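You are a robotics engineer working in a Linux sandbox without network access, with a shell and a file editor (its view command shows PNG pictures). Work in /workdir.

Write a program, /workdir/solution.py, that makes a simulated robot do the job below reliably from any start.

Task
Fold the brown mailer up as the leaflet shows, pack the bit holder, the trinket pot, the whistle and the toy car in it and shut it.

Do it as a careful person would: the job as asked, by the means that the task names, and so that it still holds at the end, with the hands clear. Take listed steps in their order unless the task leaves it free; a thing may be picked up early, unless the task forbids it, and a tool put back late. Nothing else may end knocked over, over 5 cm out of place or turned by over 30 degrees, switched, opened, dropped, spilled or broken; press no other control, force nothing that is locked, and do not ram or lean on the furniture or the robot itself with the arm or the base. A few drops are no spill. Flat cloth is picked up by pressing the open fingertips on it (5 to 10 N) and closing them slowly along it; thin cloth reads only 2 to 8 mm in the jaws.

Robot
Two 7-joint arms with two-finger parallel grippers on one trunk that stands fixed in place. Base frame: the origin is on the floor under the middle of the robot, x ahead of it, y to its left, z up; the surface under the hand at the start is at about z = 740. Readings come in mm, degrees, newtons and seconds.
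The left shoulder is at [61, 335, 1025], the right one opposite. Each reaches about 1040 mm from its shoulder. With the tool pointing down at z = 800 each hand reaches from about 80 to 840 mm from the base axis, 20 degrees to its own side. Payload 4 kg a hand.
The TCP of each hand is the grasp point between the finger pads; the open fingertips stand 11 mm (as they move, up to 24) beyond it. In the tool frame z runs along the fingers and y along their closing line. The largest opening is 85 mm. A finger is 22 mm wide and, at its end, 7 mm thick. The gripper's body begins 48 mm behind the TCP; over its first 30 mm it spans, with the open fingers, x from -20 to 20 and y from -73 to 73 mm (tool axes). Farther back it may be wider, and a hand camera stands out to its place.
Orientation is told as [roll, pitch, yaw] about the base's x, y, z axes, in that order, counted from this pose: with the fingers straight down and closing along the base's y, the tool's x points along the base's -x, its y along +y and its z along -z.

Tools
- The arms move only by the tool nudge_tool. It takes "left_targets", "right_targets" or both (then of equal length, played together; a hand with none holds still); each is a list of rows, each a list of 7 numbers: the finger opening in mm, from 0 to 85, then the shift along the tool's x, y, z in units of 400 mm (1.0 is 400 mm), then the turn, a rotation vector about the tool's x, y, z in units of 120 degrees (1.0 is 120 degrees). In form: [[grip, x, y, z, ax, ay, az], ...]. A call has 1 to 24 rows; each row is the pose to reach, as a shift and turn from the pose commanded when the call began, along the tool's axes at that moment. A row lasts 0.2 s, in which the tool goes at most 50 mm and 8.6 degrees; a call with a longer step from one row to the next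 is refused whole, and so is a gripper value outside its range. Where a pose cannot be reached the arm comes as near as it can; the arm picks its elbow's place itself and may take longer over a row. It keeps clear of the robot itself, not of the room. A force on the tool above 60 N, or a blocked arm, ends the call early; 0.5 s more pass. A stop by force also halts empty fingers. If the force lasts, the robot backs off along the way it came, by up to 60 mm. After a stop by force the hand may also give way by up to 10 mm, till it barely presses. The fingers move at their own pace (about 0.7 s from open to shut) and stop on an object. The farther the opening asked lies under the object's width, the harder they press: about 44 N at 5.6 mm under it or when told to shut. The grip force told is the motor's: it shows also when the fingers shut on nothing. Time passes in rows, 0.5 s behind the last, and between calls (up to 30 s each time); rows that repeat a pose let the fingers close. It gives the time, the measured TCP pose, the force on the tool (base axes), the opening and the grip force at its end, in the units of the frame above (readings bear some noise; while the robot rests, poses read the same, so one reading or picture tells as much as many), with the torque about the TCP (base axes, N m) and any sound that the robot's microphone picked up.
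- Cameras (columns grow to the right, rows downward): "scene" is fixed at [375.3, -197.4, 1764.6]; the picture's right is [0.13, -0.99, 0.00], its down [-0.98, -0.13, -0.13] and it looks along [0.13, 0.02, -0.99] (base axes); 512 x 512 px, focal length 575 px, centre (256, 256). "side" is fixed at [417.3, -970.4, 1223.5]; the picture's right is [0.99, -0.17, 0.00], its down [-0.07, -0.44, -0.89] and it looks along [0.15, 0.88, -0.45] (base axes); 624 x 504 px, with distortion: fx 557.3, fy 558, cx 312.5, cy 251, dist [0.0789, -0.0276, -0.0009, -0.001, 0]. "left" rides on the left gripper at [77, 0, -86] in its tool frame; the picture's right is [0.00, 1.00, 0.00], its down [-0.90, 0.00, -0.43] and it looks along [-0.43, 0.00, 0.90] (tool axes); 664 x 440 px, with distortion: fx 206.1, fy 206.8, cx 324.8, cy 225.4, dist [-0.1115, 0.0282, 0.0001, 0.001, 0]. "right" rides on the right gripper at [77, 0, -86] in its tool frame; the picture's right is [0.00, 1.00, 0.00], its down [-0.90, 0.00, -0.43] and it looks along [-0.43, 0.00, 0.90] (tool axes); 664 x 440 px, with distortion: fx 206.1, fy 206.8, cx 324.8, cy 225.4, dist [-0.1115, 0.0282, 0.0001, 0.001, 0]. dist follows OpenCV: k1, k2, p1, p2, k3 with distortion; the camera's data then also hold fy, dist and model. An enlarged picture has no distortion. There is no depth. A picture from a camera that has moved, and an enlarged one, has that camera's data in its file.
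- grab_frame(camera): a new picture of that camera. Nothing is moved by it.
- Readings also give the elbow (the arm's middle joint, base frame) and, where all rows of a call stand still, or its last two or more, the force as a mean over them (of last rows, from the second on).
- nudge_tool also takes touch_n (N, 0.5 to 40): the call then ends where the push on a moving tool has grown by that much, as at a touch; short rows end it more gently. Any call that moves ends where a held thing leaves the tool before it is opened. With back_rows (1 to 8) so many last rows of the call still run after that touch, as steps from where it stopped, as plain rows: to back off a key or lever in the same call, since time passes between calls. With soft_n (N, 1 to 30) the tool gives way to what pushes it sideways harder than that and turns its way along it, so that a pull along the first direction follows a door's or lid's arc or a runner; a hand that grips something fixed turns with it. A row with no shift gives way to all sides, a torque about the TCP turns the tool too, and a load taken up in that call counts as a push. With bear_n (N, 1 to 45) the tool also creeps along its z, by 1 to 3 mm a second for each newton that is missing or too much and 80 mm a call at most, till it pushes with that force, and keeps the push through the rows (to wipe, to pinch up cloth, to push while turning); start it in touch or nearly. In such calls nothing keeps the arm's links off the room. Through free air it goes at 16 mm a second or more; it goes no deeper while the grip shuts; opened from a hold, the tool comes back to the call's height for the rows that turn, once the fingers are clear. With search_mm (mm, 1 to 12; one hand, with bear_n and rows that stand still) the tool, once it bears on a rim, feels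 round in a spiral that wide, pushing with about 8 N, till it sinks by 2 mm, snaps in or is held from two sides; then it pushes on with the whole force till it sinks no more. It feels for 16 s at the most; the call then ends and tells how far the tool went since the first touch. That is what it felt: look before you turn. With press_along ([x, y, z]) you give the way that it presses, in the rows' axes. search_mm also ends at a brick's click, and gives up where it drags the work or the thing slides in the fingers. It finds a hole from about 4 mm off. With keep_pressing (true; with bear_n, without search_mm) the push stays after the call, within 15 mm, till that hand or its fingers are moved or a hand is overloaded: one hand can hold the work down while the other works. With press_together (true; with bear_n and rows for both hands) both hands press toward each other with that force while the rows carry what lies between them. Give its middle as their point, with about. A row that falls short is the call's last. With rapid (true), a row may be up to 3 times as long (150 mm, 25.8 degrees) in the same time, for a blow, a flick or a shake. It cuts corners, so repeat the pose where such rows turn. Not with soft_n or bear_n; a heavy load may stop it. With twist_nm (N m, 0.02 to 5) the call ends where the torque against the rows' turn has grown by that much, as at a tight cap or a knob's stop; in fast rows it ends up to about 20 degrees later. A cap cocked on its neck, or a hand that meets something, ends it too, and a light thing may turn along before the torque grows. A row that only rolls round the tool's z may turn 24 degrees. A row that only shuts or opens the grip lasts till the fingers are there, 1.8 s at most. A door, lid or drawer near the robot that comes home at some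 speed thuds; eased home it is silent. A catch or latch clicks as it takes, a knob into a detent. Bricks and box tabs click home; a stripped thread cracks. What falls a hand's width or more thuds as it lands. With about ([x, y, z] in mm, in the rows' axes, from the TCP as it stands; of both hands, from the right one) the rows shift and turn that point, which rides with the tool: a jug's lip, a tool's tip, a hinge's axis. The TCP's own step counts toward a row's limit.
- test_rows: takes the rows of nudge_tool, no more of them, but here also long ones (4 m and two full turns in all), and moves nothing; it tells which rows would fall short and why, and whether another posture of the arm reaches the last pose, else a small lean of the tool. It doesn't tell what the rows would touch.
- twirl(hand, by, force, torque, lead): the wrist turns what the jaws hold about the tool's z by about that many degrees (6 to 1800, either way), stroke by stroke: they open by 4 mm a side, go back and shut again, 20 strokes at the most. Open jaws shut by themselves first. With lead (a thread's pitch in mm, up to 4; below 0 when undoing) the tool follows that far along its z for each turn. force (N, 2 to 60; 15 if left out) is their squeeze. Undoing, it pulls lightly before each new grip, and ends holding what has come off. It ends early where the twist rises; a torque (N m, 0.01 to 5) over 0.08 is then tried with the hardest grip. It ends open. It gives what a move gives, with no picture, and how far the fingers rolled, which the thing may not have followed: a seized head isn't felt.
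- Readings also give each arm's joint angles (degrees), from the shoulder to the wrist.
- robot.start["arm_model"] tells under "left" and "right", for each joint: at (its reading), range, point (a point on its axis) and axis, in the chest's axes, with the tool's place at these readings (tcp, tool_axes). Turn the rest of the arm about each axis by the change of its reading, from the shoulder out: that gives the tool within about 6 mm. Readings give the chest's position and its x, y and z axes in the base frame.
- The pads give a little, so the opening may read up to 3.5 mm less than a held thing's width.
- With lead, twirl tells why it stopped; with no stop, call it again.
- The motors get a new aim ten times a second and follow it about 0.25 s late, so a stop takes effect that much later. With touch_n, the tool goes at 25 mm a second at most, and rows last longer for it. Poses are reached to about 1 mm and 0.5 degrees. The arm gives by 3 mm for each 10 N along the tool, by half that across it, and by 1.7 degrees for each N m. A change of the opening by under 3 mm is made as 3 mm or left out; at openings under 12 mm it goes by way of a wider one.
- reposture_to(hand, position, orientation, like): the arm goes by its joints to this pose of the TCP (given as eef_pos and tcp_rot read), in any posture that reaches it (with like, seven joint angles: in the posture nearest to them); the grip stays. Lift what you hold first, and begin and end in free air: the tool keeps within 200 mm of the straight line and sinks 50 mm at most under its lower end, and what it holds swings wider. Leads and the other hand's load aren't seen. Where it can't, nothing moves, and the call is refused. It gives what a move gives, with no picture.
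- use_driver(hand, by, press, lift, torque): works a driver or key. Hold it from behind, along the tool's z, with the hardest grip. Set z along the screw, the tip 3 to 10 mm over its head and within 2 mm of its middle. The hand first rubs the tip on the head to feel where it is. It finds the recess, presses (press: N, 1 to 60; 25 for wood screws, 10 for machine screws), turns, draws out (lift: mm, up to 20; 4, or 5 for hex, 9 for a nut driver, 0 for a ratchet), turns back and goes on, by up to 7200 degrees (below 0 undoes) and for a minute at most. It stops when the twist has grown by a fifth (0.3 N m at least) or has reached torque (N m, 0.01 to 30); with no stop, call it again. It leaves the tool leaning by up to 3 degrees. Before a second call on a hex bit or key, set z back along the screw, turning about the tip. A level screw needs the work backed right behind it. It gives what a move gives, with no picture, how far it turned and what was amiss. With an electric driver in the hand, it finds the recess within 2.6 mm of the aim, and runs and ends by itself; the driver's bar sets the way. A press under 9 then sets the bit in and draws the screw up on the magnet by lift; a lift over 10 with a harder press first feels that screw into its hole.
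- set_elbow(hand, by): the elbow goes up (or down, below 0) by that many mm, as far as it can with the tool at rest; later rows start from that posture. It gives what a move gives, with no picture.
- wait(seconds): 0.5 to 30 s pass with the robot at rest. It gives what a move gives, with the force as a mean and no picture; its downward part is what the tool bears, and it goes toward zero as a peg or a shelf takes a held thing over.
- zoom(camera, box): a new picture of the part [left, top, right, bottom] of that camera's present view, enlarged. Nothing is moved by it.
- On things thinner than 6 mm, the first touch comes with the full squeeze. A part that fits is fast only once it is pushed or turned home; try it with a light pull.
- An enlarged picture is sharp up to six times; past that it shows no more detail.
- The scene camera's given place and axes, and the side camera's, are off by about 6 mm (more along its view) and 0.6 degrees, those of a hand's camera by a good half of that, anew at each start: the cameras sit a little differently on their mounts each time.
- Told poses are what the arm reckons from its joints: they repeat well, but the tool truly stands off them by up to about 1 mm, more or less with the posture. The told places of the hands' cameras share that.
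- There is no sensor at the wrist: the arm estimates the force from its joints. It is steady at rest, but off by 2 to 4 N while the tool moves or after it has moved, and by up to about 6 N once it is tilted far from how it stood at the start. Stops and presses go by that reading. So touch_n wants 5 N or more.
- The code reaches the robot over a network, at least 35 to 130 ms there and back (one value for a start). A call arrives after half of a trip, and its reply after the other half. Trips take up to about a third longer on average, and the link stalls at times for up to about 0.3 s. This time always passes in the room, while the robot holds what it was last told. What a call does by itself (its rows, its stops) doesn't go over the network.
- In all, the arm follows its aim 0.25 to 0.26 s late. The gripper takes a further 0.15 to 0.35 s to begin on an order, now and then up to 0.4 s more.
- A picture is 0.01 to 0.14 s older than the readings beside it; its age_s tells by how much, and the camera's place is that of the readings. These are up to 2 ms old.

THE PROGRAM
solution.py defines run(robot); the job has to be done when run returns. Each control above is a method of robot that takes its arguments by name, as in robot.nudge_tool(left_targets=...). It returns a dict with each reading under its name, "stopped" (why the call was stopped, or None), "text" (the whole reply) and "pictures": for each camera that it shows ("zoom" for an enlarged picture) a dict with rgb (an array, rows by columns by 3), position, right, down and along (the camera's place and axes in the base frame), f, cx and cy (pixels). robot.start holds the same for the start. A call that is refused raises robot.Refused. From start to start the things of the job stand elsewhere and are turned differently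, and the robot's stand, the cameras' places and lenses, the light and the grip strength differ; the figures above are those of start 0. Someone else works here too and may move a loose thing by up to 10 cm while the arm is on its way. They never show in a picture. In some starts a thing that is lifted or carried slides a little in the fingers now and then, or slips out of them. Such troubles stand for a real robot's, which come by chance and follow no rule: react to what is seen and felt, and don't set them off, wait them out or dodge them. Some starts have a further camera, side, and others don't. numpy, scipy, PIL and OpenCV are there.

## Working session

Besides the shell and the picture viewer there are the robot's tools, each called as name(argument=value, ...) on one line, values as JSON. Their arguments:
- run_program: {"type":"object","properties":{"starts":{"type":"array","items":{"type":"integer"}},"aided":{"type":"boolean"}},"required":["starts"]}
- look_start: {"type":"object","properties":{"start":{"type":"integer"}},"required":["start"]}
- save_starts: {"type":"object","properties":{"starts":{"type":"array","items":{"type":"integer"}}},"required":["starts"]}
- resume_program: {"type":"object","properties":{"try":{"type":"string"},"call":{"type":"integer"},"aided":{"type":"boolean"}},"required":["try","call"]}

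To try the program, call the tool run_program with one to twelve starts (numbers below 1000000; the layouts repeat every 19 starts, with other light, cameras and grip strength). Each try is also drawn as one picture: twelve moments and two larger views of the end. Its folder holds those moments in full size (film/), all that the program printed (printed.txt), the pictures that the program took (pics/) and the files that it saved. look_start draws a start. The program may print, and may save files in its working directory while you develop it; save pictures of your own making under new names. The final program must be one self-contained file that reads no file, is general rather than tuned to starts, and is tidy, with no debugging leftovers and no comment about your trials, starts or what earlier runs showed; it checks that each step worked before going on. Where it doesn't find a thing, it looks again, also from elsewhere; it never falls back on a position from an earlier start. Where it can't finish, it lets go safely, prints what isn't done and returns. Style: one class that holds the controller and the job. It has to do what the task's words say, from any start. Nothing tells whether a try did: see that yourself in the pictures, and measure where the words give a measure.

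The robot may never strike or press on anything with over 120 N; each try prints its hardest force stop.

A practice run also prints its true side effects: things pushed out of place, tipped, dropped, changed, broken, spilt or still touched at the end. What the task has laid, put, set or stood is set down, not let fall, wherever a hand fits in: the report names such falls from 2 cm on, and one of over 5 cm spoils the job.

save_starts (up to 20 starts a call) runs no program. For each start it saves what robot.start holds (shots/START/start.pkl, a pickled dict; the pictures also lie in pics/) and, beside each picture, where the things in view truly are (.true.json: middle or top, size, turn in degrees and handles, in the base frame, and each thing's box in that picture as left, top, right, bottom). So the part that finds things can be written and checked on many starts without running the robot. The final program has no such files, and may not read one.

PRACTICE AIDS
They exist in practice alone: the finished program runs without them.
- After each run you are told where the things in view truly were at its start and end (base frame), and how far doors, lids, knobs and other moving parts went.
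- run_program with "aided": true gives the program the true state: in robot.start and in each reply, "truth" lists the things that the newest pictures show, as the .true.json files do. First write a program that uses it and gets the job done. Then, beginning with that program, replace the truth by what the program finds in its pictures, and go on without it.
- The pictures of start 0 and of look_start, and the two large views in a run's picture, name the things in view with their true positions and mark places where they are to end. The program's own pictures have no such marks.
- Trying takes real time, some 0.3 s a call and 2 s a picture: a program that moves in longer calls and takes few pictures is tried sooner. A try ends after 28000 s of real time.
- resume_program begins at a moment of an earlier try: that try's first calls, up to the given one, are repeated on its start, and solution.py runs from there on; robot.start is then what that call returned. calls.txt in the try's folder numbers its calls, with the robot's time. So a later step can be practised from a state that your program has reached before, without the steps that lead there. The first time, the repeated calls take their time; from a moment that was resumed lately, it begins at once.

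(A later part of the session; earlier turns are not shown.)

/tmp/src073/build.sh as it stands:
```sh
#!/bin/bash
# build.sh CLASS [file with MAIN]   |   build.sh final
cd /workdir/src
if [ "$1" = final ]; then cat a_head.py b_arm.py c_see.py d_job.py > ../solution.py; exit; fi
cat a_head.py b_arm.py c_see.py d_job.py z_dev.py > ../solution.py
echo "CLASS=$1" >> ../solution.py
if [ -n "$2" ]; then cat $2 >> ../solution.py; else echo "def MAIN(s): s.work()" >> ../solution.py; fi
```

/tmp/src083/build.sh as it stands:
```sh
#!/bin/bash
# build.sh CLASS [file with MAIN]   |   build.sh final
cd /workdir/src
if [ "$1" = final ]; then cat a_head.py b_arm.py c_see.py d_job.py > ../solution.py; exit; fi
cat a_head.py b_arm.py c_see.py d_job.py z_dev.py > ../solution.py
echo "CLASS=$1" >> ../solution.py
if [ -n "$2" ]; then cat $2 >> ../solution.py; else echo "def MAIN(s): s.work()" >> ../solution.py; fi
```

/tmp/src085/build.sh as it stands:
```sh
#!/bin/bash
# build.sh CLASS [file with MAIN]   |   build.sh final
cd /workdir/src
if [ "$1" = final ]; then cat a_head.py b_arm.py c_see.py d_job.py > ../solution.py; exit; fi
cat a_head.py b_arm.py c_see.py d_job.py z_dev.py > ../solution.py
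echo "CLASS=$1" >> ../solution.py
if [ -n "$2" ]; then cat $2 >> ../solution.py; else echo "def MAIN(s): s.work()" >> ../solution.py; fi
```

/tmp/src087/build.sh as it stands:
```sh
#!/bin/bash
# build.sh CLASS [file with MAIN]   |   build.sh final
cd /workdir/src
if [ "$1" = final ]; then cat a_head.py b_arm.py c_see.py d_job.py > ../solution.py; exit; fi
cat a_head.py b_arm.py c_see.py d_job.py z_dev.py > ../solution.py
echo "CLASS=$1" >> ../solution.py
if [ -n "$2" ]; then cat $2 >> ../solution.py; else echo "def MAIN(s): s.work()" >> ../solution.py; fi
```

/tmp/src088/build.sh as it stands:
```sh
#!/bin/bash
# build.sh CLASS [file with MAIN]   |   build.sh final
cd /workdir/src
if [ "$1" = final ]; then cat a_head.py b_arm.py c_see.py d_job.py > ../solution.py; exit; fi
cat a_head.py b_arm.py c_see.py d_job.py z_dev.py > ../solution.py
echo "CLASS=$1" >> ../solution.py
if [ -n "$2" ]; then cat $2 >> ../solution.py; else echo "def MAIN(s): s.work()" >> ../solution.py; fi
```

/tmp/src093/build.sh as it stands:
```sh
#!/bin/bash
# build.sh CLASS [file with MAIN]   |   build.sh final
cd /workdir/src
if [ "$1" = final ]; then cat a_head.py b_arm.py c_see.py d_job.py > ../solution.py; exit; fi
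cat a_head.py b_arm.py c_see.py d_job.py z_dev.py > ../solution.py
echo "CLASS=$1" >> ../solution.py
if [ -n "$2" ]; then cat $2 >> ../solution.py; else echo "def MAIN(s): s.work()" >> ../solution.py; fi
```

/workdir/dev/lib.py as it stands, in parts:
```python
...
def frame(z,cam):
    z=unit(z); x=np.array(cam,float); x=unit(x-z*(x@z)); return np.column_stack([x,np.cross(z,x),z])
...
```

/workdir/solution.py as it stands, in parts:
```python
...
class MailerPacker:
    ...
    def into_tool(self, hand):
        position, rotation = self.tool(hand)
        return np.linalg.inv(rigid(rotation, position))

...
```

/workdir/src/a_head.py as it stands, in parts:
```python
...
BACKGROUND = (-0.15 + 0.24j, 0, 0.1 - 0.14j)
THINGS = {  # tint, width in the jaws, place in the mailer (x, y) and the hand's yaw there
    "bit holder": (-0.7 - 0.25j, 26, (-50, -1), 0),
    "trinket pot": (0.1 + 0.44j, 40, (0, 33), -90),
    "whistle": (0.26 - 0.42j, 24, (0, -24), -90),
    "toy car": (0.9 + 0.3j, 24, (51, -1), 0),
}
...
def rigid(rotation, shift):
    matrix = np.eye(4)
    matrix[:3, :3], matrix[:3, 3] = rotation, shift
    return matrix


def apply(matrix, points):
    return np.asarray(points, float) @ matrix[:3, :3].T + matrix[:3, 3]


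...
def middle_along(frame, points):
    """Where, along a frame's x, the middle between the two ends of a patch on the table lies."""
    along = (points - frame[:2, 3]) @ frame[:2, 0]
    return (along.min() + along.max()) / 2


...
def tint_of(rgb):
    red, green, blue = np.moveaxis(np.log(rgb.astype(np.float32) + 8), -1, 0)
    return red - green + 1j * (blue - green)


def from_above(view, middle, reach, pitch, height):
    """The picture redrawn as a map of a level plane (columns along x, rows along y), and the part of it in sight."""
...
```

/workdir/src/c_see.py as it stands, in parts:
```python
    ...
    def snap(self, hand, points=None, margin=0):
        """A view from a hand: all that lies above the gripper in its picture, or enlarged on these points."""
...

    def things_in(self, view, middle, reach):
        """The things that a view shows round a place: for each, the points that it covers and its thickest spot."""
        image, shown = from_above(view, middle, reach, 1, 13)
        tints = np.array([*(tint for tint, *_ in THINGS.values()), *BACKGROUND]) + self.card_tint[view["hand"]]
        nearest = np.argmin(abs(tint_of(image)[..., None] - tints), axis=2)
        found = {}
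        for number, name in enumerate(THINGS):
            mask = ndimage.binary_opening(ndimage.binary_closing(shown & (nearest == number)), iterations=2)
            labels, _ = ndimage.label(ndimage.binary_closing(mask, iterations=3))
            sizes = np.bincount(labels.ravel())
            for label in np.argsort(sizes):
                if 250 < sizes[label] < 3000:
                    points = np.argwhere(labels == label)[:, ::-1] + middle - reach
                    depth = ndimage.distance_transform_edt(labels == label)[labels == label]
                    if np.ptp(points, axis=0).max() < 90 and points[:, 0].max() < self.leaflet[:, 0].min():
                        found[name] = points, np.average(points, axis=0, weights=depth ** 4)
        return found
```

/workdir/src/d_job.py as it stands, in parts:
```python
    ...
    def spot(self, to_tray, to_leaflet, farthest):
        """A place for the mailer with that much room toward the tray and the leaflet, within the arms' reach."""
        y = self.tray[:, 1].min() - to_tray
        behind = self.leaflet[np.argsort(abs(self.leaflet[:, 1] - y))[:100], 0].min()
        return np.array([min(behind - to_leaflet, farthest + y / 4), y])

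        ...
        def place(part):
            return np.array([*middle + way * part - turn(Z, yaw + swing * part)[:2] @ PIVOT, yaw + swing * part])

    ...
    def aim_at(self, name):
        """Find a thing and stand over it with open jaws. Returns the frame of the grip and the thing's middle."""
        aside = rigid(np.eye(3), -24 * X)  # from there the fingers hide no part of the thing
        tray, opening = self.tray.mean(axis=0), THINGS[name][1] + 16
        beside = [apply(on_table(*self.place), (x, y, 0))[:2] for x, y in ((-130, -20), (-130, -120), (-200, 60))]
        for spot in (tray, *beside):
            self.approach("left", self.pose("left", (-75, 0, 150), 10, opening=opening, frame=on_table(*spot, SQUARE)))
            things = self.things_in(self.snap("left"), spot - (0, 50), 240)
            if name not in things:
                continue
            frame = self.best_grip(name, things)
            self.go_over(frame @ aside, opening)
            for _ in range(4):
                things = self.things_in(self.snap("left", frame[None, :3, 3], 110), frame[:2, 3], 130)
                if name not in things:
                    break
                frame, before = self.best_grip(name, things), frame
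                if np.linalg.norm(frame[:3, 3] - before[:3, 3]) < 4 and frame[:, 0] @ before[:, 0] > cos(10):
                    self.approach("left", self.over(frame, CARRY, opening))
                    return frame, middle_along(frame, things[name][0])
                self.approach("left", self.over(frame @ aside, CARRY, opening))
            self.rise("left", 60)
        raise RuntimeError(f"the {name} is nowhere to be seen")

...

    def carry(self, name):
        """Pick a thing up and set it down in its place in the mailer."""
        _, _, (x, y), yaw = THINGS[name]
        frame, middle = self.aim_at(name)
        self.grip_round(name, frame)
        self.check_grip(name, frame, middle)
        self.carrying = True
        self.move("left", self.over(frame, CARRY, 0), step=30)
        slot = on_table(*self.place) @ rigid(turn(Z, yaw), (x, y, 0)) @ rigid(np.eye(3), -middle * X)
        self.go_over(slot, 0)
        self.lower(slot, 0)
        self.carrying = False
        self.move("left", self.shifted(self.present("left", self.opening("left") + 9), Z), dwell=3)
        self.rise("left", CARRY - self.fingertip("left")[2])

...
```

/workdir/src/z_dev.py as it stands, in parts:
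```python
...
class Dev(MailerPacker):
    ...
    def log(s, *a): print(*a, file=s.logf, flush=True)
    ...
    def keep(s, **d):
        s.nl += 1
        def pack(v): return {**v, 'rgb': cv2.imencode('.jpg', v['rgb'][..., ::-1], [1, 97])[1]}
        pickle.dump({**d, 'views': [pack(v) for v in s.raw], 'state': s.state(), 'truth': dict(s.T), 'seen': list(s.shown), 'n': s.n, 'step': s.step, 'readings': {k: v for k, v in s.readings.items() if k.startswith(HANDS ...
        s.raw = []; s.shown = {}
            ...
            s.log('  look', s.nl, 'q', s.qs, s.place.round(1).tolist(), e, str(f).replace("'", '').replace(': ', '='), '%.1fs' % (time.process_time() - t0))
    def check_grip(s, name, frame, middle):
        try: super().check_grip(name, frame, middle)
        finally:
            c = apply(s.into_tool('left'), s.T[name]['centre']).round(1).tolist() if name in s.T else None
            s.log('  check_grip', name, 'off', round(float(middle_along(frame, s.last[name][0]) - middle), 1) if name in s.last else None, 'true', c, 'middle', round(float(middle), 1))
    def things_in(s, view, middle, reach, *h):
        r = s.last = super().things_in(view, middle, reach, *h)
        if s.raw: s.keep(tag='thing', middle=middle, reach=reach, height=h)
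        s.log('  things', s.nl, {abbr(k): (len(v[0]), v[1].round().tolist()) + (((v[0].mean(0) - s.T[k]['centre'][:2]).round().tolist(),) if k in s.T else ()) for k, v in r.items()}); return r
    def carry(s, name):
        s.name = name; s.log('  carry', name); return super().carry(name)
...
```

View /workdir/pics/m.png

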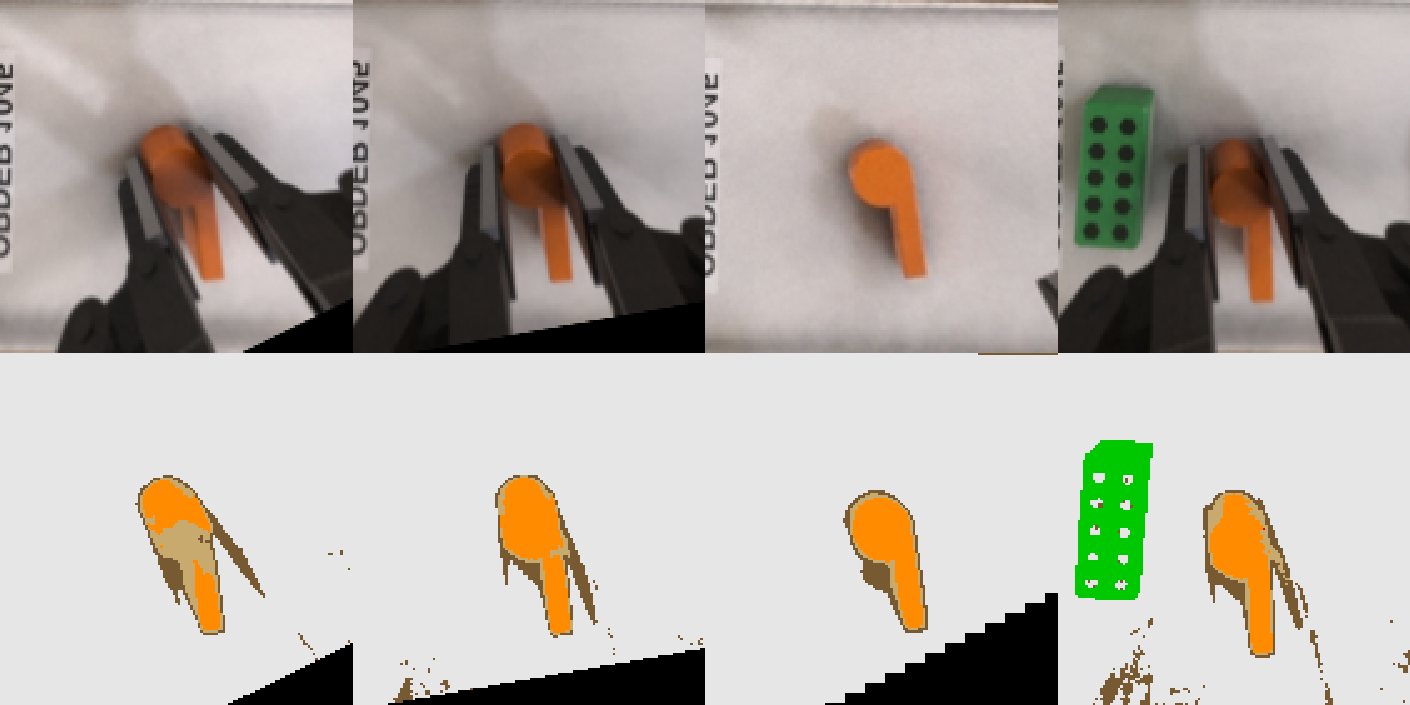

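```bash
cd /workdir; cp /tmp/src093/a_head.py src/a_head.py; python3 - <<'E'
p='src/c_see.py'; t=open(p).read()
old=t[t.index("    def things_in(self"):t.index("            labels, _ = ndimage.label(")]
new='''    def colours_in(self, view, middle, reach):
        """For each thing, a map in cells of 1 mm of where a view shows its colour round a place."""
        image, shown = from_above(view, middle, reach, 1, 13)
        tints = np.array([*(tint for tint, *_ in THINGS.values()), *BACKGROUND]) + self.card_tint[view["hand"]]
        nearest = np.argmin(abs(tint_of(image)[..., None] - tints), axis=2)
        return {name: ndimage.binary_opening(ndimage.binary_closing(shown & (nearest == number)), iterations=2)
                for number, name in enumerate(THINGS)}

    def things_in(self, view, middle, reach):
        """The things that a view shows round a place: for each, the points that it covers and its thickest spot."""
        found = {}
        for name, mask in self.colours_in(view, middle, reach).items():
'''
t=t.replace(old,new); open(p,'w').write(t)
p='src/d_job.py'; t=open(p).read()
t=t.replace('''                    return frame, middle_along(frame, things[name][0])
''','''                    along = (things[name][0] - frame[:2, 3]) @ frame[:2, 0]
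                    return frame, (along.min(), along.max())
''')
t=t.replace('''"""Find a thing and stand over it with open jaws. Returns the frame of the grip and the thing's middle."""''','''"""Find a thing and stand over it with open jaws. Returns the grip's frame and the x of the thing's ends."""''')
old=t[t.index("    def check_grip("):t.index("    def carry(self")]
new='''    def check_grip(self, name, frame, ends):
        """Look between the fingers for both ends of the thing, which may have been moved at the last moment."""
        view = {**self.snap("left", frame[None, :3, 3], 70), "screens": []}
        along, across = ((np.argwhere(self.colours_in(view, frame[:2, 3], 70)[name])[:, ::-1] - 70) @ frame[:2, :2]).T
        along = along[abs(across) < THINGS[name][1] / 2]
        if not (np.any(along < ends[0] + 8) and np.any(along > ends[1] - 8)):
            raise RuntimeError(f"the {name} does not sit right in the jaws")

'''
t=t.replace(old,new)
t=t.replace("frame, middle = self.aim_at(name)","frame, ends = self.aim_at(name)").replace("self.check_grip(name, frame, middle)","self.check_grip(name, frame, ends)").replace("rigid(np.eye(3), -middle * X)","rigid(np.eye(3), -np.mean(ends) * X)")
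open(p,'w').write(t)
p='src/z_dev.py'; t=open(p).read()
a=t.index("    def check_grip(s, name"); b=t.index("    def things_in(s, view")
t=t[:a]+'''    def colours_in(s, view, middle, reach):
        r = s.last = super().colours_in(view, middle, reach); return r
    def check_grip(s, name, frame, ends):
        try: super().check_grip(name, frame, ends)
        finally:
            c = apply(s.into_tool('left'), s.T[name]['centre']).round(1).tolist() if name in s.T else None
            u, v = ((np.argwhere(s.last[name])[:, ::-1] - 70) @ frame[:2, :2]).T; u = u[abs(v) < THINGS[name][1] / 2]
            s.keep(tag='thing', middle=frame[:2, 3], reach=70)
            s.log('  check_grip', s.nl, name, 'short by', (round(u.min() - ends[0], 1), round(ends[1] - u.max(), 1)) if len(u) else None, 'px', len(u), 'true', c, 'ends', np.round(ends).tolist())
'''+t[b:]
t=t.replace("r = s.last = super().things_in(view, middle, reach, *h)","r = super().things_in(view, middle, reach)")
t=t.replace("(round(u.min() - ends[0], 1), round(ends[1] - u.max(), 1))","np.round([u.min() - ends[0], ends[1] - u.max()], 1).tolist()")
open(p,'w').write(t)
E
src/build.sh final; awk 'length>120' solution.py; python3 -m pyflakes solution.py 2>&1 | head; python3 dev/mk.py 094_start19005 57 "$(sed "s/PLAN/{'bit holder':[-28],'whistle':[],'toy car':[18]}/" dev/off.txt)"
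```

```text
python3.13: No module named pyflakes
```

resume_program(try="094_start19005", call=408, aided=true)

```text
start 19005: the program ran to its end; ended at 890 s after 147 calls; force stops 0; side effects: none; picture: runs/098_start19005/film.png
truly, at the start (base frame, mm): brown mailer middle [327.0, -187.0, 741.0], turned -96.0 degrees; bit holder middle [382.0, 170.0, 753.0], turned -86.0 degrees; brown mailer inside top [331.0, -187.0, 743.0], turned -96.0 degrees; trinket pot middle [481.0, 157.0, 753.0], turned -79.0 degrees; whistle middle [430.0, 193.0, 752.0], turned -94.0 degrees; toy car middle [541.0, 184.0, 754.0], turned -83.0 degrees; order tray middle [456.0, 177.0, 746.0], turned -89.0 degrees; brown mailer back wall middle [417.0, -195.0, 741.0], turned to -0.0 degrees (shut 90.0, open 0.0); brown mailer left back ear middle [428.0, -74.0, 741.0], turned to 0.0 degrees (shut 90.0, open 0.0); brown mailer lid middle [506.0, -204.0, 741.0], turned to -0.0 degrees (shut 90.0, open 0.0); brown mailer left lid wing middle [518.0, -96.0, 741.0], turned to 0.0 degrees (shut 90.0, open 0.0); brown mailer left outer wall middle [340.0, -60.0, 741.0], turned to 0.0 degrees (shut 90.0, open 0.0); brown mailer left wall top middle [343.0, -27.0, 741.0], turned to 0.0 degrees (shut 90.0, open 0.0); brown mailer tuck flap middle [590.0, -213.0, 741.0], turned to -0.0 degrees (shut 90.0, open 0.0); brown mailer left inner wall middle [346.0, 4.0, 741.0], turned to 0.0 degrees (shut 90.0, open 0.0); brown mailer right back ear middle [404.0, -317.0, 741.0], turned to 0.0 degrees (shut 90.0, open 0.0)
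truly, at the end (base frame, mm): brown mailer middle [445.0, -120.0, 741.0], turned -95.0 degrees; bit holder middle [448.0, -72.0, 752.0], turned -96.0 degrees; brown mailer inside top [449.0, -120.0, 743.0], turned -95.0 degrees; trinket pot middle [476.0, -124.0, 752.0], turned 144.0 degrees; whistle middle [419.0, -114.0, 751.0], turned -164.0 degrees; toy car middle [439.0, -170.0, 753.0], turned -96.0 degrees; brown mailer right wall top middle [436.0, -215.0, 800.0], turned to 84.0 degrees (shut 90.0, open 0.0); brown mailer left wall top middle [453.0, -25.0, 800.0], turned to 83.3 degrees (shut 90.0, open 0.0); brown mailer right outer wall middle [436.0, -218.0, 771.0], turned to 89.5 degrees (shut 90.0, open 0.0); brown mailer left outer wall middle [453.0, -22.0, 771.0], turned to 89.6 degrees (shut 90.0, open 0.0); brown mailer right front ear middle [402.0, -212.0, 770.0], turned to 89.5 degrees (shut 90.0, open 0.0); brown mailer right lid wing middle [437.0, -206.0, 776.0], turned to 91.5 degrees (shut 90.0, open 0.0); brown mailer right inner wall middle [437.0, -211.0, 772.0], turned to 95.3 degrees (shut 90.0, open 0.0); brown mailer left lid wing middle [452.0, -34.0, 776.0], turned to 90.3 degrees (shut 90.0, open 0.0); brown mailer left inner wall middle [453.0, -29.0, 772.0], turned to 95.9 degrees (shut 90.0, open 0.0); brown mailer right back ear middle [470.0, -218.0, 769.0], turned to 89.6 degrees (shut 90.0, open 0.0)
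truly, parts that move: brown mailer back wall turns from 90 (shut) to 0 (open) degrees: -0 at the start, -0 to 91.1 on the way, 91.1 at the end; brown mailer left back ear turns from 90 (shut) to 0 (open) degrees: 0 at the start, 0 to 90 on the way, 89.6 at the end; brown mailer lid turns from 90 (shut) to 0 (open) degrees: -0 at the start, -31.8 to 91.1 on the way, 91.1 at the end; brown mailer left lid wing turns from 90 (shut) to 0 (open) degrees: 0 at the start, 0 to 90.3 on the way, 90.3 at the end; brown mailer left outer wall turns from 90 (shut) to 0 (open) degrees: 0 at the start, 0 to 90.4 on the way, 89.6 at the end; brown mailer left wall top turns from 90 (shut) to 0 (open) degrees: 0 at the start, 0 to 83.3 on the way, 83.3 at the end; brown mailer tuck flap turns from 90 (shut) to 0 (open) degrees: -0 at the start, -0 to 111.3 on the way, 88.5 at the end; brown mailer left inner wall turns from 90 (shut) to 0 (open) degrees: 0 at the start, 0 to 95.9 on the way, 95.9 at the end
A move was cut short: the bit holder does not sit right in the jaws
  (call 13 )
A move was cut short: the toy car does not sit right in the jaws
  (call 91 )
The mailer is folded, packed and shut.
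elbow 32 at 60 calls 145
```

```bash
cd /workdir; r=$(ls -d runs/* | tail -1); echo $r; grep -n "check_grip\|OFFSET\|LETGO" $r/log.txt | sed 's/#.*//' | cut -c1-160
```

```text
runs/098_start19005
12:  OFFSET bit holder -28
18:  check_grip 4 bit holder short by [26.4, -27.9] px 1286 true [29.2, -0.2, 18.5] ends [-29.0, 28.0]
19:LETGO RuntimeError: the bit holder does not sit right in the jaws
38:  check_grip 8 bit holder short by [-2.6, -4.2] px 1360 true [1.5, -0.2, 18.6] ends [-29.0, 29.0]
61:  check_grip 12 trinket pot short by [-3.5, -3.6] px 1811 true [0.9, 0.4, 18.6] ends [-24.0, 23.0]
84:  check_grip 16 whistle short by [-3.9, -6.4] px 549 true [-10.3, 5.8, 18.6] ends [-39.0, 14.0]
104:  OFFSET toy car 18
110:  check_grip 20 toy car short by [-16.8, 14.6] px 1205 true [-18.6, -0.6, 19.6] ends [-29.0, 30.0]
111:LETGO RuntimeError: the toy car does not sit right in the jaws
130:  check_grip 24 toy car short by [0.6, -1.7] px 1240 true [-0.1, -0.3, 19.4] ends [-28.0, 30.0]
```

```bash
cd /workdir
mkdir -p /tmp/src099 && cp src/* /tmp/src099/; src/build.sh Dev; tail -2 solution.py
```

```text
CLASS=Dev
def MAIN(s): s.work()
```

run_program(starts=[1007,1008,1009,1010,1011,1014,1016,1019,1021,1022], aided=true)

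```text
start 1007: the program ran to its end; ended at 914 s after 552 calls; force stops 0; side effects: none; picture: runs/099_start1007/film.png
truly, at the start (base frame, mm): brown mailer middle [473.0, -188.0, 741.0], turned 143.0 degrees; bit holder middle [431.0, 65.0, 753.0], turned -87.0 degrees; brown mailer inside top [471.0, -192.0, 743.0], turned 143.0 degrees; trinket pot middle [530.0, 50.0, 753.0], turned -80.0 degrees; whistle middle [479.0, 87.0, 752.0], turned -95.0 degrees; toy car middle [590.0, 75.0, 754.0], turned -84.0 degrees; order tray middle [505.0, 70.0, 746.0], turned -90.0 degrees; brown mailer back wall middle [418.0, -261.0, 741.0], turned to -0.0 degrees (shut 90.0, open 0.0); brown mailer left back ear middle [517.0, -333.0, 741.0], turned to 0.0 degrees (shut 90.0, open 0.0); brown mailer lid middle [365.0, -332.0, 741.0], turned to 0.0 degrees (shut 90.0, open 0.0); brown mailer left lid wing middle [451.0, -398.0, 741.0], turned to 0.0 degrees (shut 90.0, open 0.0); brown mailer left outer wall middle [575.0, -265.0, 741.0], turned to 0.0 degrees (shut 90.0, open 0.0); brown mailer left wall top middle [601.0, -285.0, 741.0], turned to 0.0 degrees (shut 90.0, open 0.0); brown mailer left inner wall middle [626.0, -304.0, 741.0], turned to 0.0 degrees (shut 90.0, open 0.0); brown mailer right back ear middle [322.0, -186.0, 741.0], turned to 0.0 degrees (shut 90.0, open 0.0); brown mailer front wall middle [528.0, -116.0, 741.0], turned to 0.0 degrees (shut 90.0, open 0.0)
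truly, at the end (base frame, mm): brown mailer middle [480.0, -174.0, 741.0], turned -98.0 degrees; bit holder middle [484.0, -127.0, 752.0], turned -97.0 degrees; brown mailer inside top [484.0, -174.0, 743.0], turned -98.0 degrees; trinket pot middle [510.0, -178.0, 752.0], turned 142.0 degrees; whistle middle [454.0, -170.0, 751.0], turned 177.0 degrees; toy car middle [472.0, -227.0, 753.0], turned -96.0 degrees; brown mailer left wall top middle [492.0, -79.0, 800.0], turned to 82.7 degrees (shut 90.0, open 0.0); brown mailer right wall top middle [467.0, -268.0, 800.0], turned to 84.2 degrees (shut 90.0, open 0.0); order tray middle [506.0, 70.0, 746.0], turned -90.0 degrees; brown mailer left outer wall middle [493.0, -76.0, 771.0], turned to 89.6 degrees (shut 90.0, open 0.0); brown mailer right outer wall middle [467.0, -271.0, 771.0], turned to 89.5 degrees (shut 90.0, open 0.0); brown mailer left lid wing middle [491.0, -88.0, 776.0], turned to 91.3 degrees (shut 90.0, open 0.0); brown mailer left front ear middle [458.0, -75.0, 770.0], turned to 89.5 degrees (shut 90.0, open 0.0); brown mailer left inner wall middle [492.0, -83.0, 772.0], turned to 96.5 degrees (shut 90.0, open 0.0); brown mailer right lid wing middle [468.0, -260.0, 776.0], turned to 90.0 degrees (shut 90.0, open 0.0); brown mailer right front ear middle [433.0, -263.0, 770.0], turned to 89.5 degrees (shut 90.0, open 0.0)
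truly, parts that move: brown mailer back wall turns from 90 (shut) to 0 (open) degrees: -0 at the start, -0 to 140.5 on the way, 91.2 at the end; brown mailer left back ear turns from 90 (shut) to 0 (open) degrees: 0 at the start, -12.1 to 127.4 on the way, 89.6 at the end; brown mailer lid turns from 90 (shut) to 0 (open) degrees: 0 at the start, -69 to 91 on the way, 91 at the end; brown mailer left lid wing turns from 90 (shut) to 0 (open) degrees: 0 at the start, 0 to 157.4 on the way, 91.3 at the end; brown mailer left outer wall turns from 90 (shut) to 0 (open) degrees: 0 at the start, 0 to 99.9 on the way, 89.6 at the end; brown mailer left wall top turns from 90 (shut) to 0 (open) degrees: 0 at the start, 0 to 98.1 on the way, 82.7 at the end; brown mailer left inner wall turns from 90 (shut) to 0 (open) degrees: 0 at the start, 0 to 110 on the way, 96.5 at the end; brown mailer right back ear turns from 90 (shut) to 0 (open) degrees: 0 at the start, -12.1 to 131.4 on the way, 89.5 at the end
The mailer is folded, packed and shut.
elbow 83 at 444 calls 552

start 1008: the program ran to its end; ended at 892 s after 530 calls; force stops 0; side effects: none; picture: runs/099_start1008/film.png
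truly, at the start (base frame, mm): brown mailer middle [398.0, -311.0, 741.0], turned -85.0 degrees; bit holder middle [435.0, 142.0, 753.0], turned -98.0 degrees; brown mailer inside top [402.0, -311.0, 743.0], turned -85.0 degrees; trinket pot middle [530.0, 109.0, 753.0], turned -91.0 degrees; whistle middle [487.0, 155.0, 752.0], turned -106.0 degrees; toy car middle [593.0, 123.0, 754.0], turned -95.0 degrees; brown mailer back wall middle [488.0, -304.0, 741.0], turned to -0.0 degrees (shut 90.0, open 0.0); brown mailer right back ear middle [497.0, -426.0, 741.0], turned to 0.0 degrees (shut 90.0, open 0.0); brown mailer right lid wing middle [587.0, -405.0, 741.0], turned to 0.0 degrees (shut 90.0, open 0.0); brown mailer lid middle [577.0, -297.0, 741.0], turned to 0.0 degrees (shut 90.0, open 0.0); brown mailer right outer wall middle [408.0, -439.0, 741.0], turned to 0.0 degrees (shut 90.0, open 0.0); brown mailer right wall top middle [411.0, -471.0, 741.0], turned to 0.0 degrees (shut 90.0, open 0.0); brown mailer tuck flap middle [662.0, -290.0, 741.0], turned to -0.0 degrees (shut 90.0, open 0.0); brown mailer left lid wing middle [569.0, -189.0, 741.0], turned to 0.0 degrees (shut 90.0, open 0.0); brown mailer right inner wall middle [413.0, -502.0, 741.0], turned to 0.0 degrees (shut 90.0, open 0.0); brown mailer left back ear middle [477.0, -182.0, 741.0], turned to 0.0 degrees (shut 90.0, open 0.0)
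truly, at the end (base frame, mm): brown mailer middle [504.0, -131.0, 741.0], turned -93.0 degrees; bit holder middle [505.0, -83.0, 752.0], turned -93.0 degrees; brown mailer inside top [508.0, -131.0, 743.0], turned -93.0 degrees; trinket pot middle [535.0, -134.0, 752.0], turned 146.0 degrees; whistle middle [478.0, -127.0, 751.0], turned -173.0 degrees; toy car middle [499.0, -182.0, 753.0], turned -94.0 degrees; brown mailer left wall top middle [509.0, -36.0, 800.0], turned to 83.0 degrees (shut 90.0, open 0.0); brown mailer right wall top middle [498.0, -226.0, 800.0], turned to 83.4 degrees (shut 90.0, open 0.0); brown mailer left outer wall middle [509.0, -33.0, 771.0], turned to 89.6 degrees (shut 90.0, open 0.0); brown mailer right outer wall middle [498.0, -229.0, 771.0], turned to 89.6 degrees (shut 90.0, open 0.0); order tray middle [512.0, 135.0, 746.0], turned -101.0 degrees; brown mailer left lid wing middle [508.0, -44.0, 776.0], turned to 91.0 degrees (shut 90.0, open 0.0); brown mailer left inner wall middle [509.0, -40.0, 772.0], turned to 96.2 degrees (shut 90.0, open 0.0); brown mailer left front ear middle [474.0, -34.0, 770.0], turned to 89.5 degrees (shut 90.0, open 0.0); brown mailer right lid wing middle [499.0, -218.0, 776.0], turned to 90.1 degrees (shut 90.0, open 0.0); brown mailer right front ear middle [464.0, -224.0, 770.0], turned to 89.5 degrees (shut 90.0, open 0.0)
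truly, parts that move: brown mailer back wall turns from 90 (shut) to 0 (open) degrees: -0 at the start, -0 to 138.7 on the way, 91.3 at the end; brown mailer right back ear turns from 90 (shut) to 0 (open) degrees: 0 at the start, -8.1 to 128.9 on the way, 89.5 at the end; brown mailer right lid wing turns from 90 (shut) to 0 (open) degrees: 0 at the start, -12 to 156.3 on the way, 90.1 at the end; brown mailer lid turns from 90 (shut) to 0 (open) degrees: 0 at the start, -68.1 to 90.9 on the way, 90.9 at the end; brown mailer right outer wall turns from 90 (shut) to 0 (open) degrees: 0 at the start, 0 to 96.9 on the way, 89.6 at the end; brown mailer right wall top turns from 90 (shut) to 0 (open) degrees: 0 at the start, 0 to 98 on the way, 83.4 at the end; brown mailer tuck flap turns from 90 (shut) to 0 (open) degrees: -0 at the start, -0 to 111.3 on the way, 88.6 at the end; brown mailer left lid wing turns from 90 (shut) to 0 (open) degrees: 0 at the start, 0 to 157.7 on the way, 91 at the end
The mailer is folded, packed and shut.
elbow 68 at 255 calls 530

start 1009: the program ran to its end; ended at 880 s after 523 calls; force stops 0; side effects: none; picture: runs/099_start1009/film.png
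truly, at the start (base frame, mm): brown mailer middle [446.0, -197.0, 741.0], turned -78.0 degrees; bit holder middle [436.0, 137.0, 753.0], turned -90.0 degrees; brown mailer inside top [450.0, -196.0, 743.0], turned -78.0 degrees; trinket pot middle [533.0, 116.0, 753.0], turned -83.0 degrees; whistle middle [485.0, 155.0, 752.0], turned -98.0 degrees; toy car middle [595.0, 137.0, 754.0], turned -87.0 degrees; order tray middle [510.0, 137.0, 746.0], turned -93.0 degrees; brown mailer left outer wall middle [420.0, -72.0, 741.0], turned to 0.0 degrees (shut 90.0, open 0.0); brown mailer front wall middle [358.0, -216.0, 741.0], turned to 0.0 degrees (shut 90.0, open 0.0); brown mailer back wall middle [535.0, -178.0, 741.0], turned to -0.0 degrees (shut 90.0, open 0.0); brown mailer left front ear middle [333.0, -96.0, 741.0], turned to -0.0 degrees (shut 90.0, open 0.0); brown mailer left wall top middle [413.0, -41.0, 741.0], turned to 0.0 degrees (shut 90.0, open 0.0); brown mailer left back ear middle [508.0, -59.0, 741.0], turned to 0.0 degrees (shut 90.0, open 0.0); brown mailer left inner wall middle [406.0, -10.0, 741.0], turned to 0.0 degrees (shut 90.0, open 0.0); brown mailer right outer wall middle [473.0, -322.0, 741.0], turned to 0.0 degrees (shut 90.0, open 0.0); brown mailer right front ear middle [385.0, -335.0, 741.0], turned to -0.0 degrees (shut 90.0, open 0.0)
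truly, at the end (base frame, mm): brown mailer middle [511.0, -115.0, 741.0], turned -94.0 degrees; bit holder middle [515.0, -65.0, 752.0], turned -94.0 degrees; brown mailer inside top [515.0, -116.0, 743.0], turned -94.0 degrees; trinket pot middle [542.0, -116.0, 752.0], turned 144.0 degrees; whistle middle [486.0, -109.0, 751.0], turned -167.0 degrees; toy car middle [506.0, -166.0, 753.0], turned -94.0 degrees; brown mailer right wall top middle [504.0, -210.0, 800.0], turned to 83.3 degrees (shut 90.0, open 0.0); brown mailer left wall top middle [518.0, -20.0, 800.0], turned to 82.6 degrees (shut 90.0, open 0.0); order tray middle [510.0, 137.0, 746.0], turned -93.0 degrees; brown mailer right outer wall middle [503.0, -213.0, 771.0], turned to 89.6 degrees (shut 90.0, open 0.0); brown mailer left outer wall middle [519.0, -17.0, 771.0], turned to 89.6 degrees (shut 90.0, open 0.0); brown mailer right lid wing middle [504.0, -202.0, 776.0], turned to 89.1 degrees (shut 90.0, open 0.0); brown mailer right front ear middle [469.0, -207.0, 770.0], turned to 89.5 degrees (shut 90.0, open 0.0); brown mailer left lid wing middle [518.0, -28.0, 776.0], turned to 89.1 degrees (shut 90.0, open 0.0); brown mailer right inner wall middle [504.0, -206.0, 772.0], turned to 95.9 degrees (shut 90.0, open 0.0); brown mailer left inner wall middle [518.0, -24.0, 772.0], turned to 96.6 degrees (shut 90.0, open 0.0)
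truly, parts that move: brown mailer left outer wall turns from 90 (shut) to 0 (open) degrees: 0 at the start, 0 to 100 on the way, 89.6 at the end; brown mailer front wall turns from 90 (shut) to 0 (open) degrees: 0 at the start, 0 to 132.5 on the way, 89.3 at the end; brown mailer back wall turns from 90 (shut) to 0 (open) degrees: -0 at the start, -0 to 139.1 on the way, 91.1 at the end; brown mailer left front ear turns from 90 (shut) to 0 (open) degrees: -0 at the start, -0 to 129 on the way, 89.5 at the end; brown mailer left wall top turns from 90 (shut) to 0 (open) degrees: 0 at the start, 0 to 97.7 on the way, 82.6 at the end; brown mailer left back ear turns from 90 (shut) to 0 (open) degrees: 0 at the start, -9.2 to 127.9 on the way, 89.6 at the end; brown mailer left inner wall turns from 90 (shut) to 0 (open) degrees: 0 at the start, 0 to 99.8 on the way, 96.6 at the end; brown mailer right outer wall turns from 90 (shut) to 0 (open) degrees: 0 at the start, 0 to 97.2 on the way, 89.6 at the end
The mailer is folded, packed and shut.
elbow 48 at 475 calls 523

start 1010: the program ran to its end; ended at 863 s after 508 calls; force stops 0; side effects: none; picture: runs/099_start1010/film.png
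truly, at the start (base frame, mm): brown mailer middle [439.0, -164.0, 741.0], turned -78.0 degrees; bit holder middle [431.0, 165.0, 753.0], turned -87.0 degrees; brown mailer inside top [443.0, -163.0, 743.0], turned -78.0 degrees; trinket pot middle [530.0, 150.0, 753.0], turned -80.0 degrees; whistle middle [479.0, 186.0, 752.0], turned -95.0 degrees; toy car middle [590.0, 175.0, 754.0], turned -84.0 degrees; brown mailer back wall middle [527.0, -145.0, 741.0], turned to -0.0 degrees (shut 90.0, open 0.0); order tray middle [505.0, 170.0, 746.0], turned -90.0 degrees; brown mailer lid middle [614.0, -127.0, 741.0], turned to -0.0 degrees (shut 90.0, open 0.0); brown mailer right back ear middle [551.0, -265.0, 741.0], turned to 0.0 degrees (shut 90.0, open 0.0); brown mailer left back ear middle [501.0, -26.0, 741.0], turned to 0.0 degrees (shut 90.0, open 0.0); brown mailer right lid wing middle [638.0, -232.0, 741.0], turned to 0.0 degrees (shut 90.0, open 0.0); brown mailer right outer wall middle [465.0, -288.0, 741.0], turned to 0.0 degrees (shut 90.0, open 0.0); brown mailer left lid wing middle [593.0, -20.0, 741.0], turned to 0.0 degrees (shut 90.0, open 0.0); brown mailer left outer wall middle [412.0, -39.0, 741.0], turned to 0.0 degrees (shut 90.0, open 0.0); brown mailer front wall middle [350.0, -182.0, 741.0], turned to 0.0 degrees (shut 90.0, open 0.0)
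truly, at the end (base frame, mm): brown mailer middle [521.0, -121.0, 741.0], turned -91.0 degrees; bit holder middle [521.0, -72.0, 752.0], turned -92.0 degrees; brown mailer inside top [525.0, -121.0, 743.0], turned -91.0 degrees; trinket pot middle [553.0, -122.0, 752.0], turned 150.0 degrees; whistle middle [496.0, -120.0, 751.0], turned -179.0 degrees; toy car middle [520.0, -172.0, 753.0], turned -92.0 degrees; brown mailer left wall top middle [523.0, -26.0, 800.0], turned to 83.1 degrees (shut 90.0, open 0.0); brown mailer right wall top middle [520.0, -216.0, 800.0], turned to 83.1 degrees (shut 90.0, open 0.0); brown mailer left outer wall middle [523.0, -23.0, 771.0], turned to 89.6 degrees (shut 90.0, open 0.0); brown mailer right outer wall middle [520.0, -220.0, 771.0], turned to 89.6 degrees (shut 90.0, open 0.0); brown mailer left lid wing middle [522.0, -34.0, 776.0], turned to 89.0 degrees (shut 90.0, open 0.0); brown mailer right lid wing middle [520.0, -208.0, 776.0], turned to 90.5 degrees (shut 90.0, open 0.0); brown mailer right front ear middle [485.0, -216.0, 770.0], turned to 89.5 degrees (shut 90.0, open 0.0); brown mailer left inner wall middle [523.0, -30.0, 772.0], turned to 96.1 degrees (shut 90.0, open 0.0); brown mailer left front ear middle [488.0, -26.0, 770.0], turned to 89.5 degrees (shut 90.0, open 0.0); brown mailer right inner wall middle [520.0, -213.0, 772.0], turned to 96.2 degrees (shut 90.0, open 0.0)
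truly, parts that move: brown mailer back wall turns from 90 (shut) to 0 (open) degrees: -0 at the start, -0 to 140.3 on the way, 91.1 at the end; brown mailer lid turns from 90 (shut) to 0 (open) degrees: -0 at the start, -67.7 to 91.1 on the way, 91.1 at the end; brown mailer right back ear turns from 90 (shut) to 0 (open) degrees: 0 at the start, -11.7 to 131.2 on the way, 89.5 at the end; brown mailer left back ear turns from 90 (shut) to 0 (open) degrees: 0 at the start, -11.7 to 130 on the way, 89.6 at the end; brown mailer right lid wing turns from 90 (shut) to 0 (open) degrees: 0 at the start, -10.3 to 156.4 on the way, 90.5 at the end; brown mailer right outer wall turns from 90 (shut) to 0 (open) degrees: 0 at the start, 0 to 96.5 on the way, 89.6 at the end; brown mailer left lid wing turns from 90 (shut) to 0 (open) degrees: 0 at the start, 0 to 154.5 on the way, 89 at the end; brown mailer left outer wall turns from 90 (shut) to 0 (open) degrees: 0 at the start, 0 to 103 on the way, 89.6 at the end
The mailer is folded, packed and shut.
elbow 84 at 246 calls 508

start 1011: the program ran to its end; ended at 856 s after 516 calls; force stops 0; side effects: none; picture: runs/099_start1011/film.png
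truly, at the start (base frame, mm): brown mailer middle [440.0, -222.0, 741.0], turned -80.0 degrees; bit holder middle [430.0, 127.0, 753.0], turned -83.0 degrees; brown mailer inside top [444.0, -221.0, 743.0], turned -80.0 degrees; trinket pot middle [529.0, 119.0, 753.0], turned -76.0 degrees; whistle middle [476.0, 151.0, 752.0], turned -91.0 degrees; toy car middle [587.0, 148.0, 754.0], turned -80.0 degrees; brown mailer back wall middle [529.0, -207.0, 741.0], turned to -0.0 degrees (shut 90.0, open 0.0); brown mailer lid middle [617.0, -192.0, 741.0], turned to -0.0 degrees (shut 90.0, open 0.0); brown mailer left back ear middle [507.0, -86.0, 741.0], turned to 0.0 degrees (shut 90.0, open 0.0); brown mailer left outer wall middle [418.0, -96.0, 741.0], turned to 0.0 degrees (shut 90.0, open 0.0); brown mailer right back ear middle [548.0, -328.0, 741.0], turned to 0.0 degrees (shut 90.0, open 0.0); order tray middle [503.0, 137.0, 746.0], turned -86.0 degrees; brown mailer left lid wing middle [600.0, -85.0, 741.0], turned to 0.0 degrees (shut 90.0, open 0.0); brown mailer right outer wall middle [461.0, -348.0, 741.0], turned to 0.0 degrees (shut 90.0, open 0.0); brown mailer front wall middle [351.0, -237.0, 741.0], turned to 0.0 degrees (shut 90.0, open 0.0); brown mailer left wall top middle [413.0, -64.0, 741.0], turned to 0.0 degrees (shut 90.0, open 0.0)
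truly, at the end (base frame, mm): brown mailer middle [508.0, -119.0, 741.0], turned -94.0 degrees; bit holder middle [510.0, -71.0, 752.0], turned -95.0 degrees; brown mailer inside top [512.0, -119.0, 743.0], turned -94.0 degrees; trinket pot middle [538.0, -123.0, 752.0], turned 142.0 degrees; whistle middle [483.0, -116.0, 751.0], turned 177.0 degrees; toy car middle [502.0, -171.0, 753.0], turned -94.0 degrees; brown mailer left wall top middle [514.0, -24.0, 800.0], turned to 82.5 degrees (shut 90.0, open 0.0); brown mailer right wall top middle [502.0, -214.0, 800.0], turned to 83.7 degrees (shut 90.0, open 0.0); order tray middle [508.0, 139.0, 746.0], turned -86.0 degrees; brown mailer left outer wall middle [514.0, -21.0, 771.0], turned to 89.6 degrees (shut 90.0, open 0.0); brown mailer right outer wall middle [501.0, -217.0, 771.0], turned to 89.6 degrees (shut 90.0, open 0.0); brown mailer left lid wing middle [513.0, -33.0, 776.0], turned to 90.7 degrees (shut 90.0, open 0.0); brown mailer left inner wall middle [514.0, -28.0, 772.0], turned to 96.8 degrees (shut 90.0, open 0.0); brown mailer left front ear middle [480.0, -22.0, 770.0], turned to 89.5 degrees (shut 90.0, open 0.0); brown mailer right lid wing middle [502.0, -206.0, 776.0], turned to 90.2 degrees (shut 90.0, open 0.0); brown mailer right front ear middle [467.0, -212.0, 770.0], turned to 89.5 degrees (shut 90.0, open 0.0)
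truly, parts that move: brown mailer back wall turns from 90 (shut) to 0 (open) degrees: -0 at the start, -0 to 138.8 on the way, 91.2 at the end; brown mailer lid turns from 90 (shut) to 0 (open) degrees: -0 at the start, -68 to 91 on the way, 91 at the end; brown mailer left back ear turns from 90 (shut) to 0 (open) degrees: 0 at the start, -8.5 to 127.8 on the way, 89.6 at the end; brown mailer left outer wall turns from 90 (shut) to 0 (open) degrees: 0 at the start, 0 to 102.6 on the way, 89.6 at the end; brown mailer right back ear turns from 90 (shut) to 0 (open) degrees: 0 at the start, -8.5 to 127.7 on the way, 89.5 at the end; brown mailer left lid wing turns from 90 (shut) to 0 (open) degrees: 0 at the start, -0.4 to 157.5 on the way, 90.7 at the end; brown mailer right outer wall turns from 90 (shut) to 0 (open) degrees: 0 at the start, 0 to 98 on the way, 89.6 at the end; brown mailer front wall turns from 90 (shut) to 0 (open) degrees: 0 at the start, 0 to 132.8 on the way, 89.2 at the end
The mailer is folded, packed and shut.
elbow 47 at 468 calls 516

start 1014: the program ran to its end; ended at 867 s after 512 calls; force stops 0; side effects: none; picture: runs/099_start1014/film.png
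truly, at the start (base frame, mm): brown mailer middle [441.0, -163.0, 741.0], turned -121.0 degrees; bit holder middle [431.0, 165.0, 753.0], turned -91.0 degrees; brown mailer inside top [444.0, -165.0, 743.0], turned -121.0 degrees; trinket pot middle [528.0, 143.0, 753.0], turned -84.0 degrees; whistle middle [480.0, 183.0, 752.0], turned -99.0 degrees; toy car middle [590.0, 163.0, 754.0], turned -88.0 degrees; order tray middle [505.0, 165.0, 746.0], turned -94.0 degrees; brown mailer front wall middle [363.0, -116.0, 741.0], turned to 0.0 degrees (shut 90.0, open 0.0); brown mailer left outer wall middle [507.0, -54.0, 741.0], turned to 0.0 degrees (shut 90.0, open 0.0); brown mailer left inner wall middle [540.0, 1.0, 741.0], turned to 0.0 degrees (shut 90.0, open 0.0); brown mailer left front ear middle [428.0, -12.0, 741.0], turned to -0.0 degrees (shut 90.0, open 0.0); brown mailer back wall middle [518.0, -210.0, 741.0], turned to -0.0 degrees (shut 90.0, open 0.0); brown mailer left wall top middle [524.0, -26.0, 741.0], turned to 0.0 degrees (shut 90.0, open 0.0); brown mailer left back ear middle [580.0, -105.0, 741.0], turned to 0.0 degrees (shut 90.0, open 0.0); brown mailer right outer wall middle [374.0, -272.0, 741.0], turned to 0.0 degrees (shut 90.0, open 0.0); brown mailer right front ear middle [301.0, -221.0, 741.0], turned to -0.0 degrees (shut 90.0, open 0.0)
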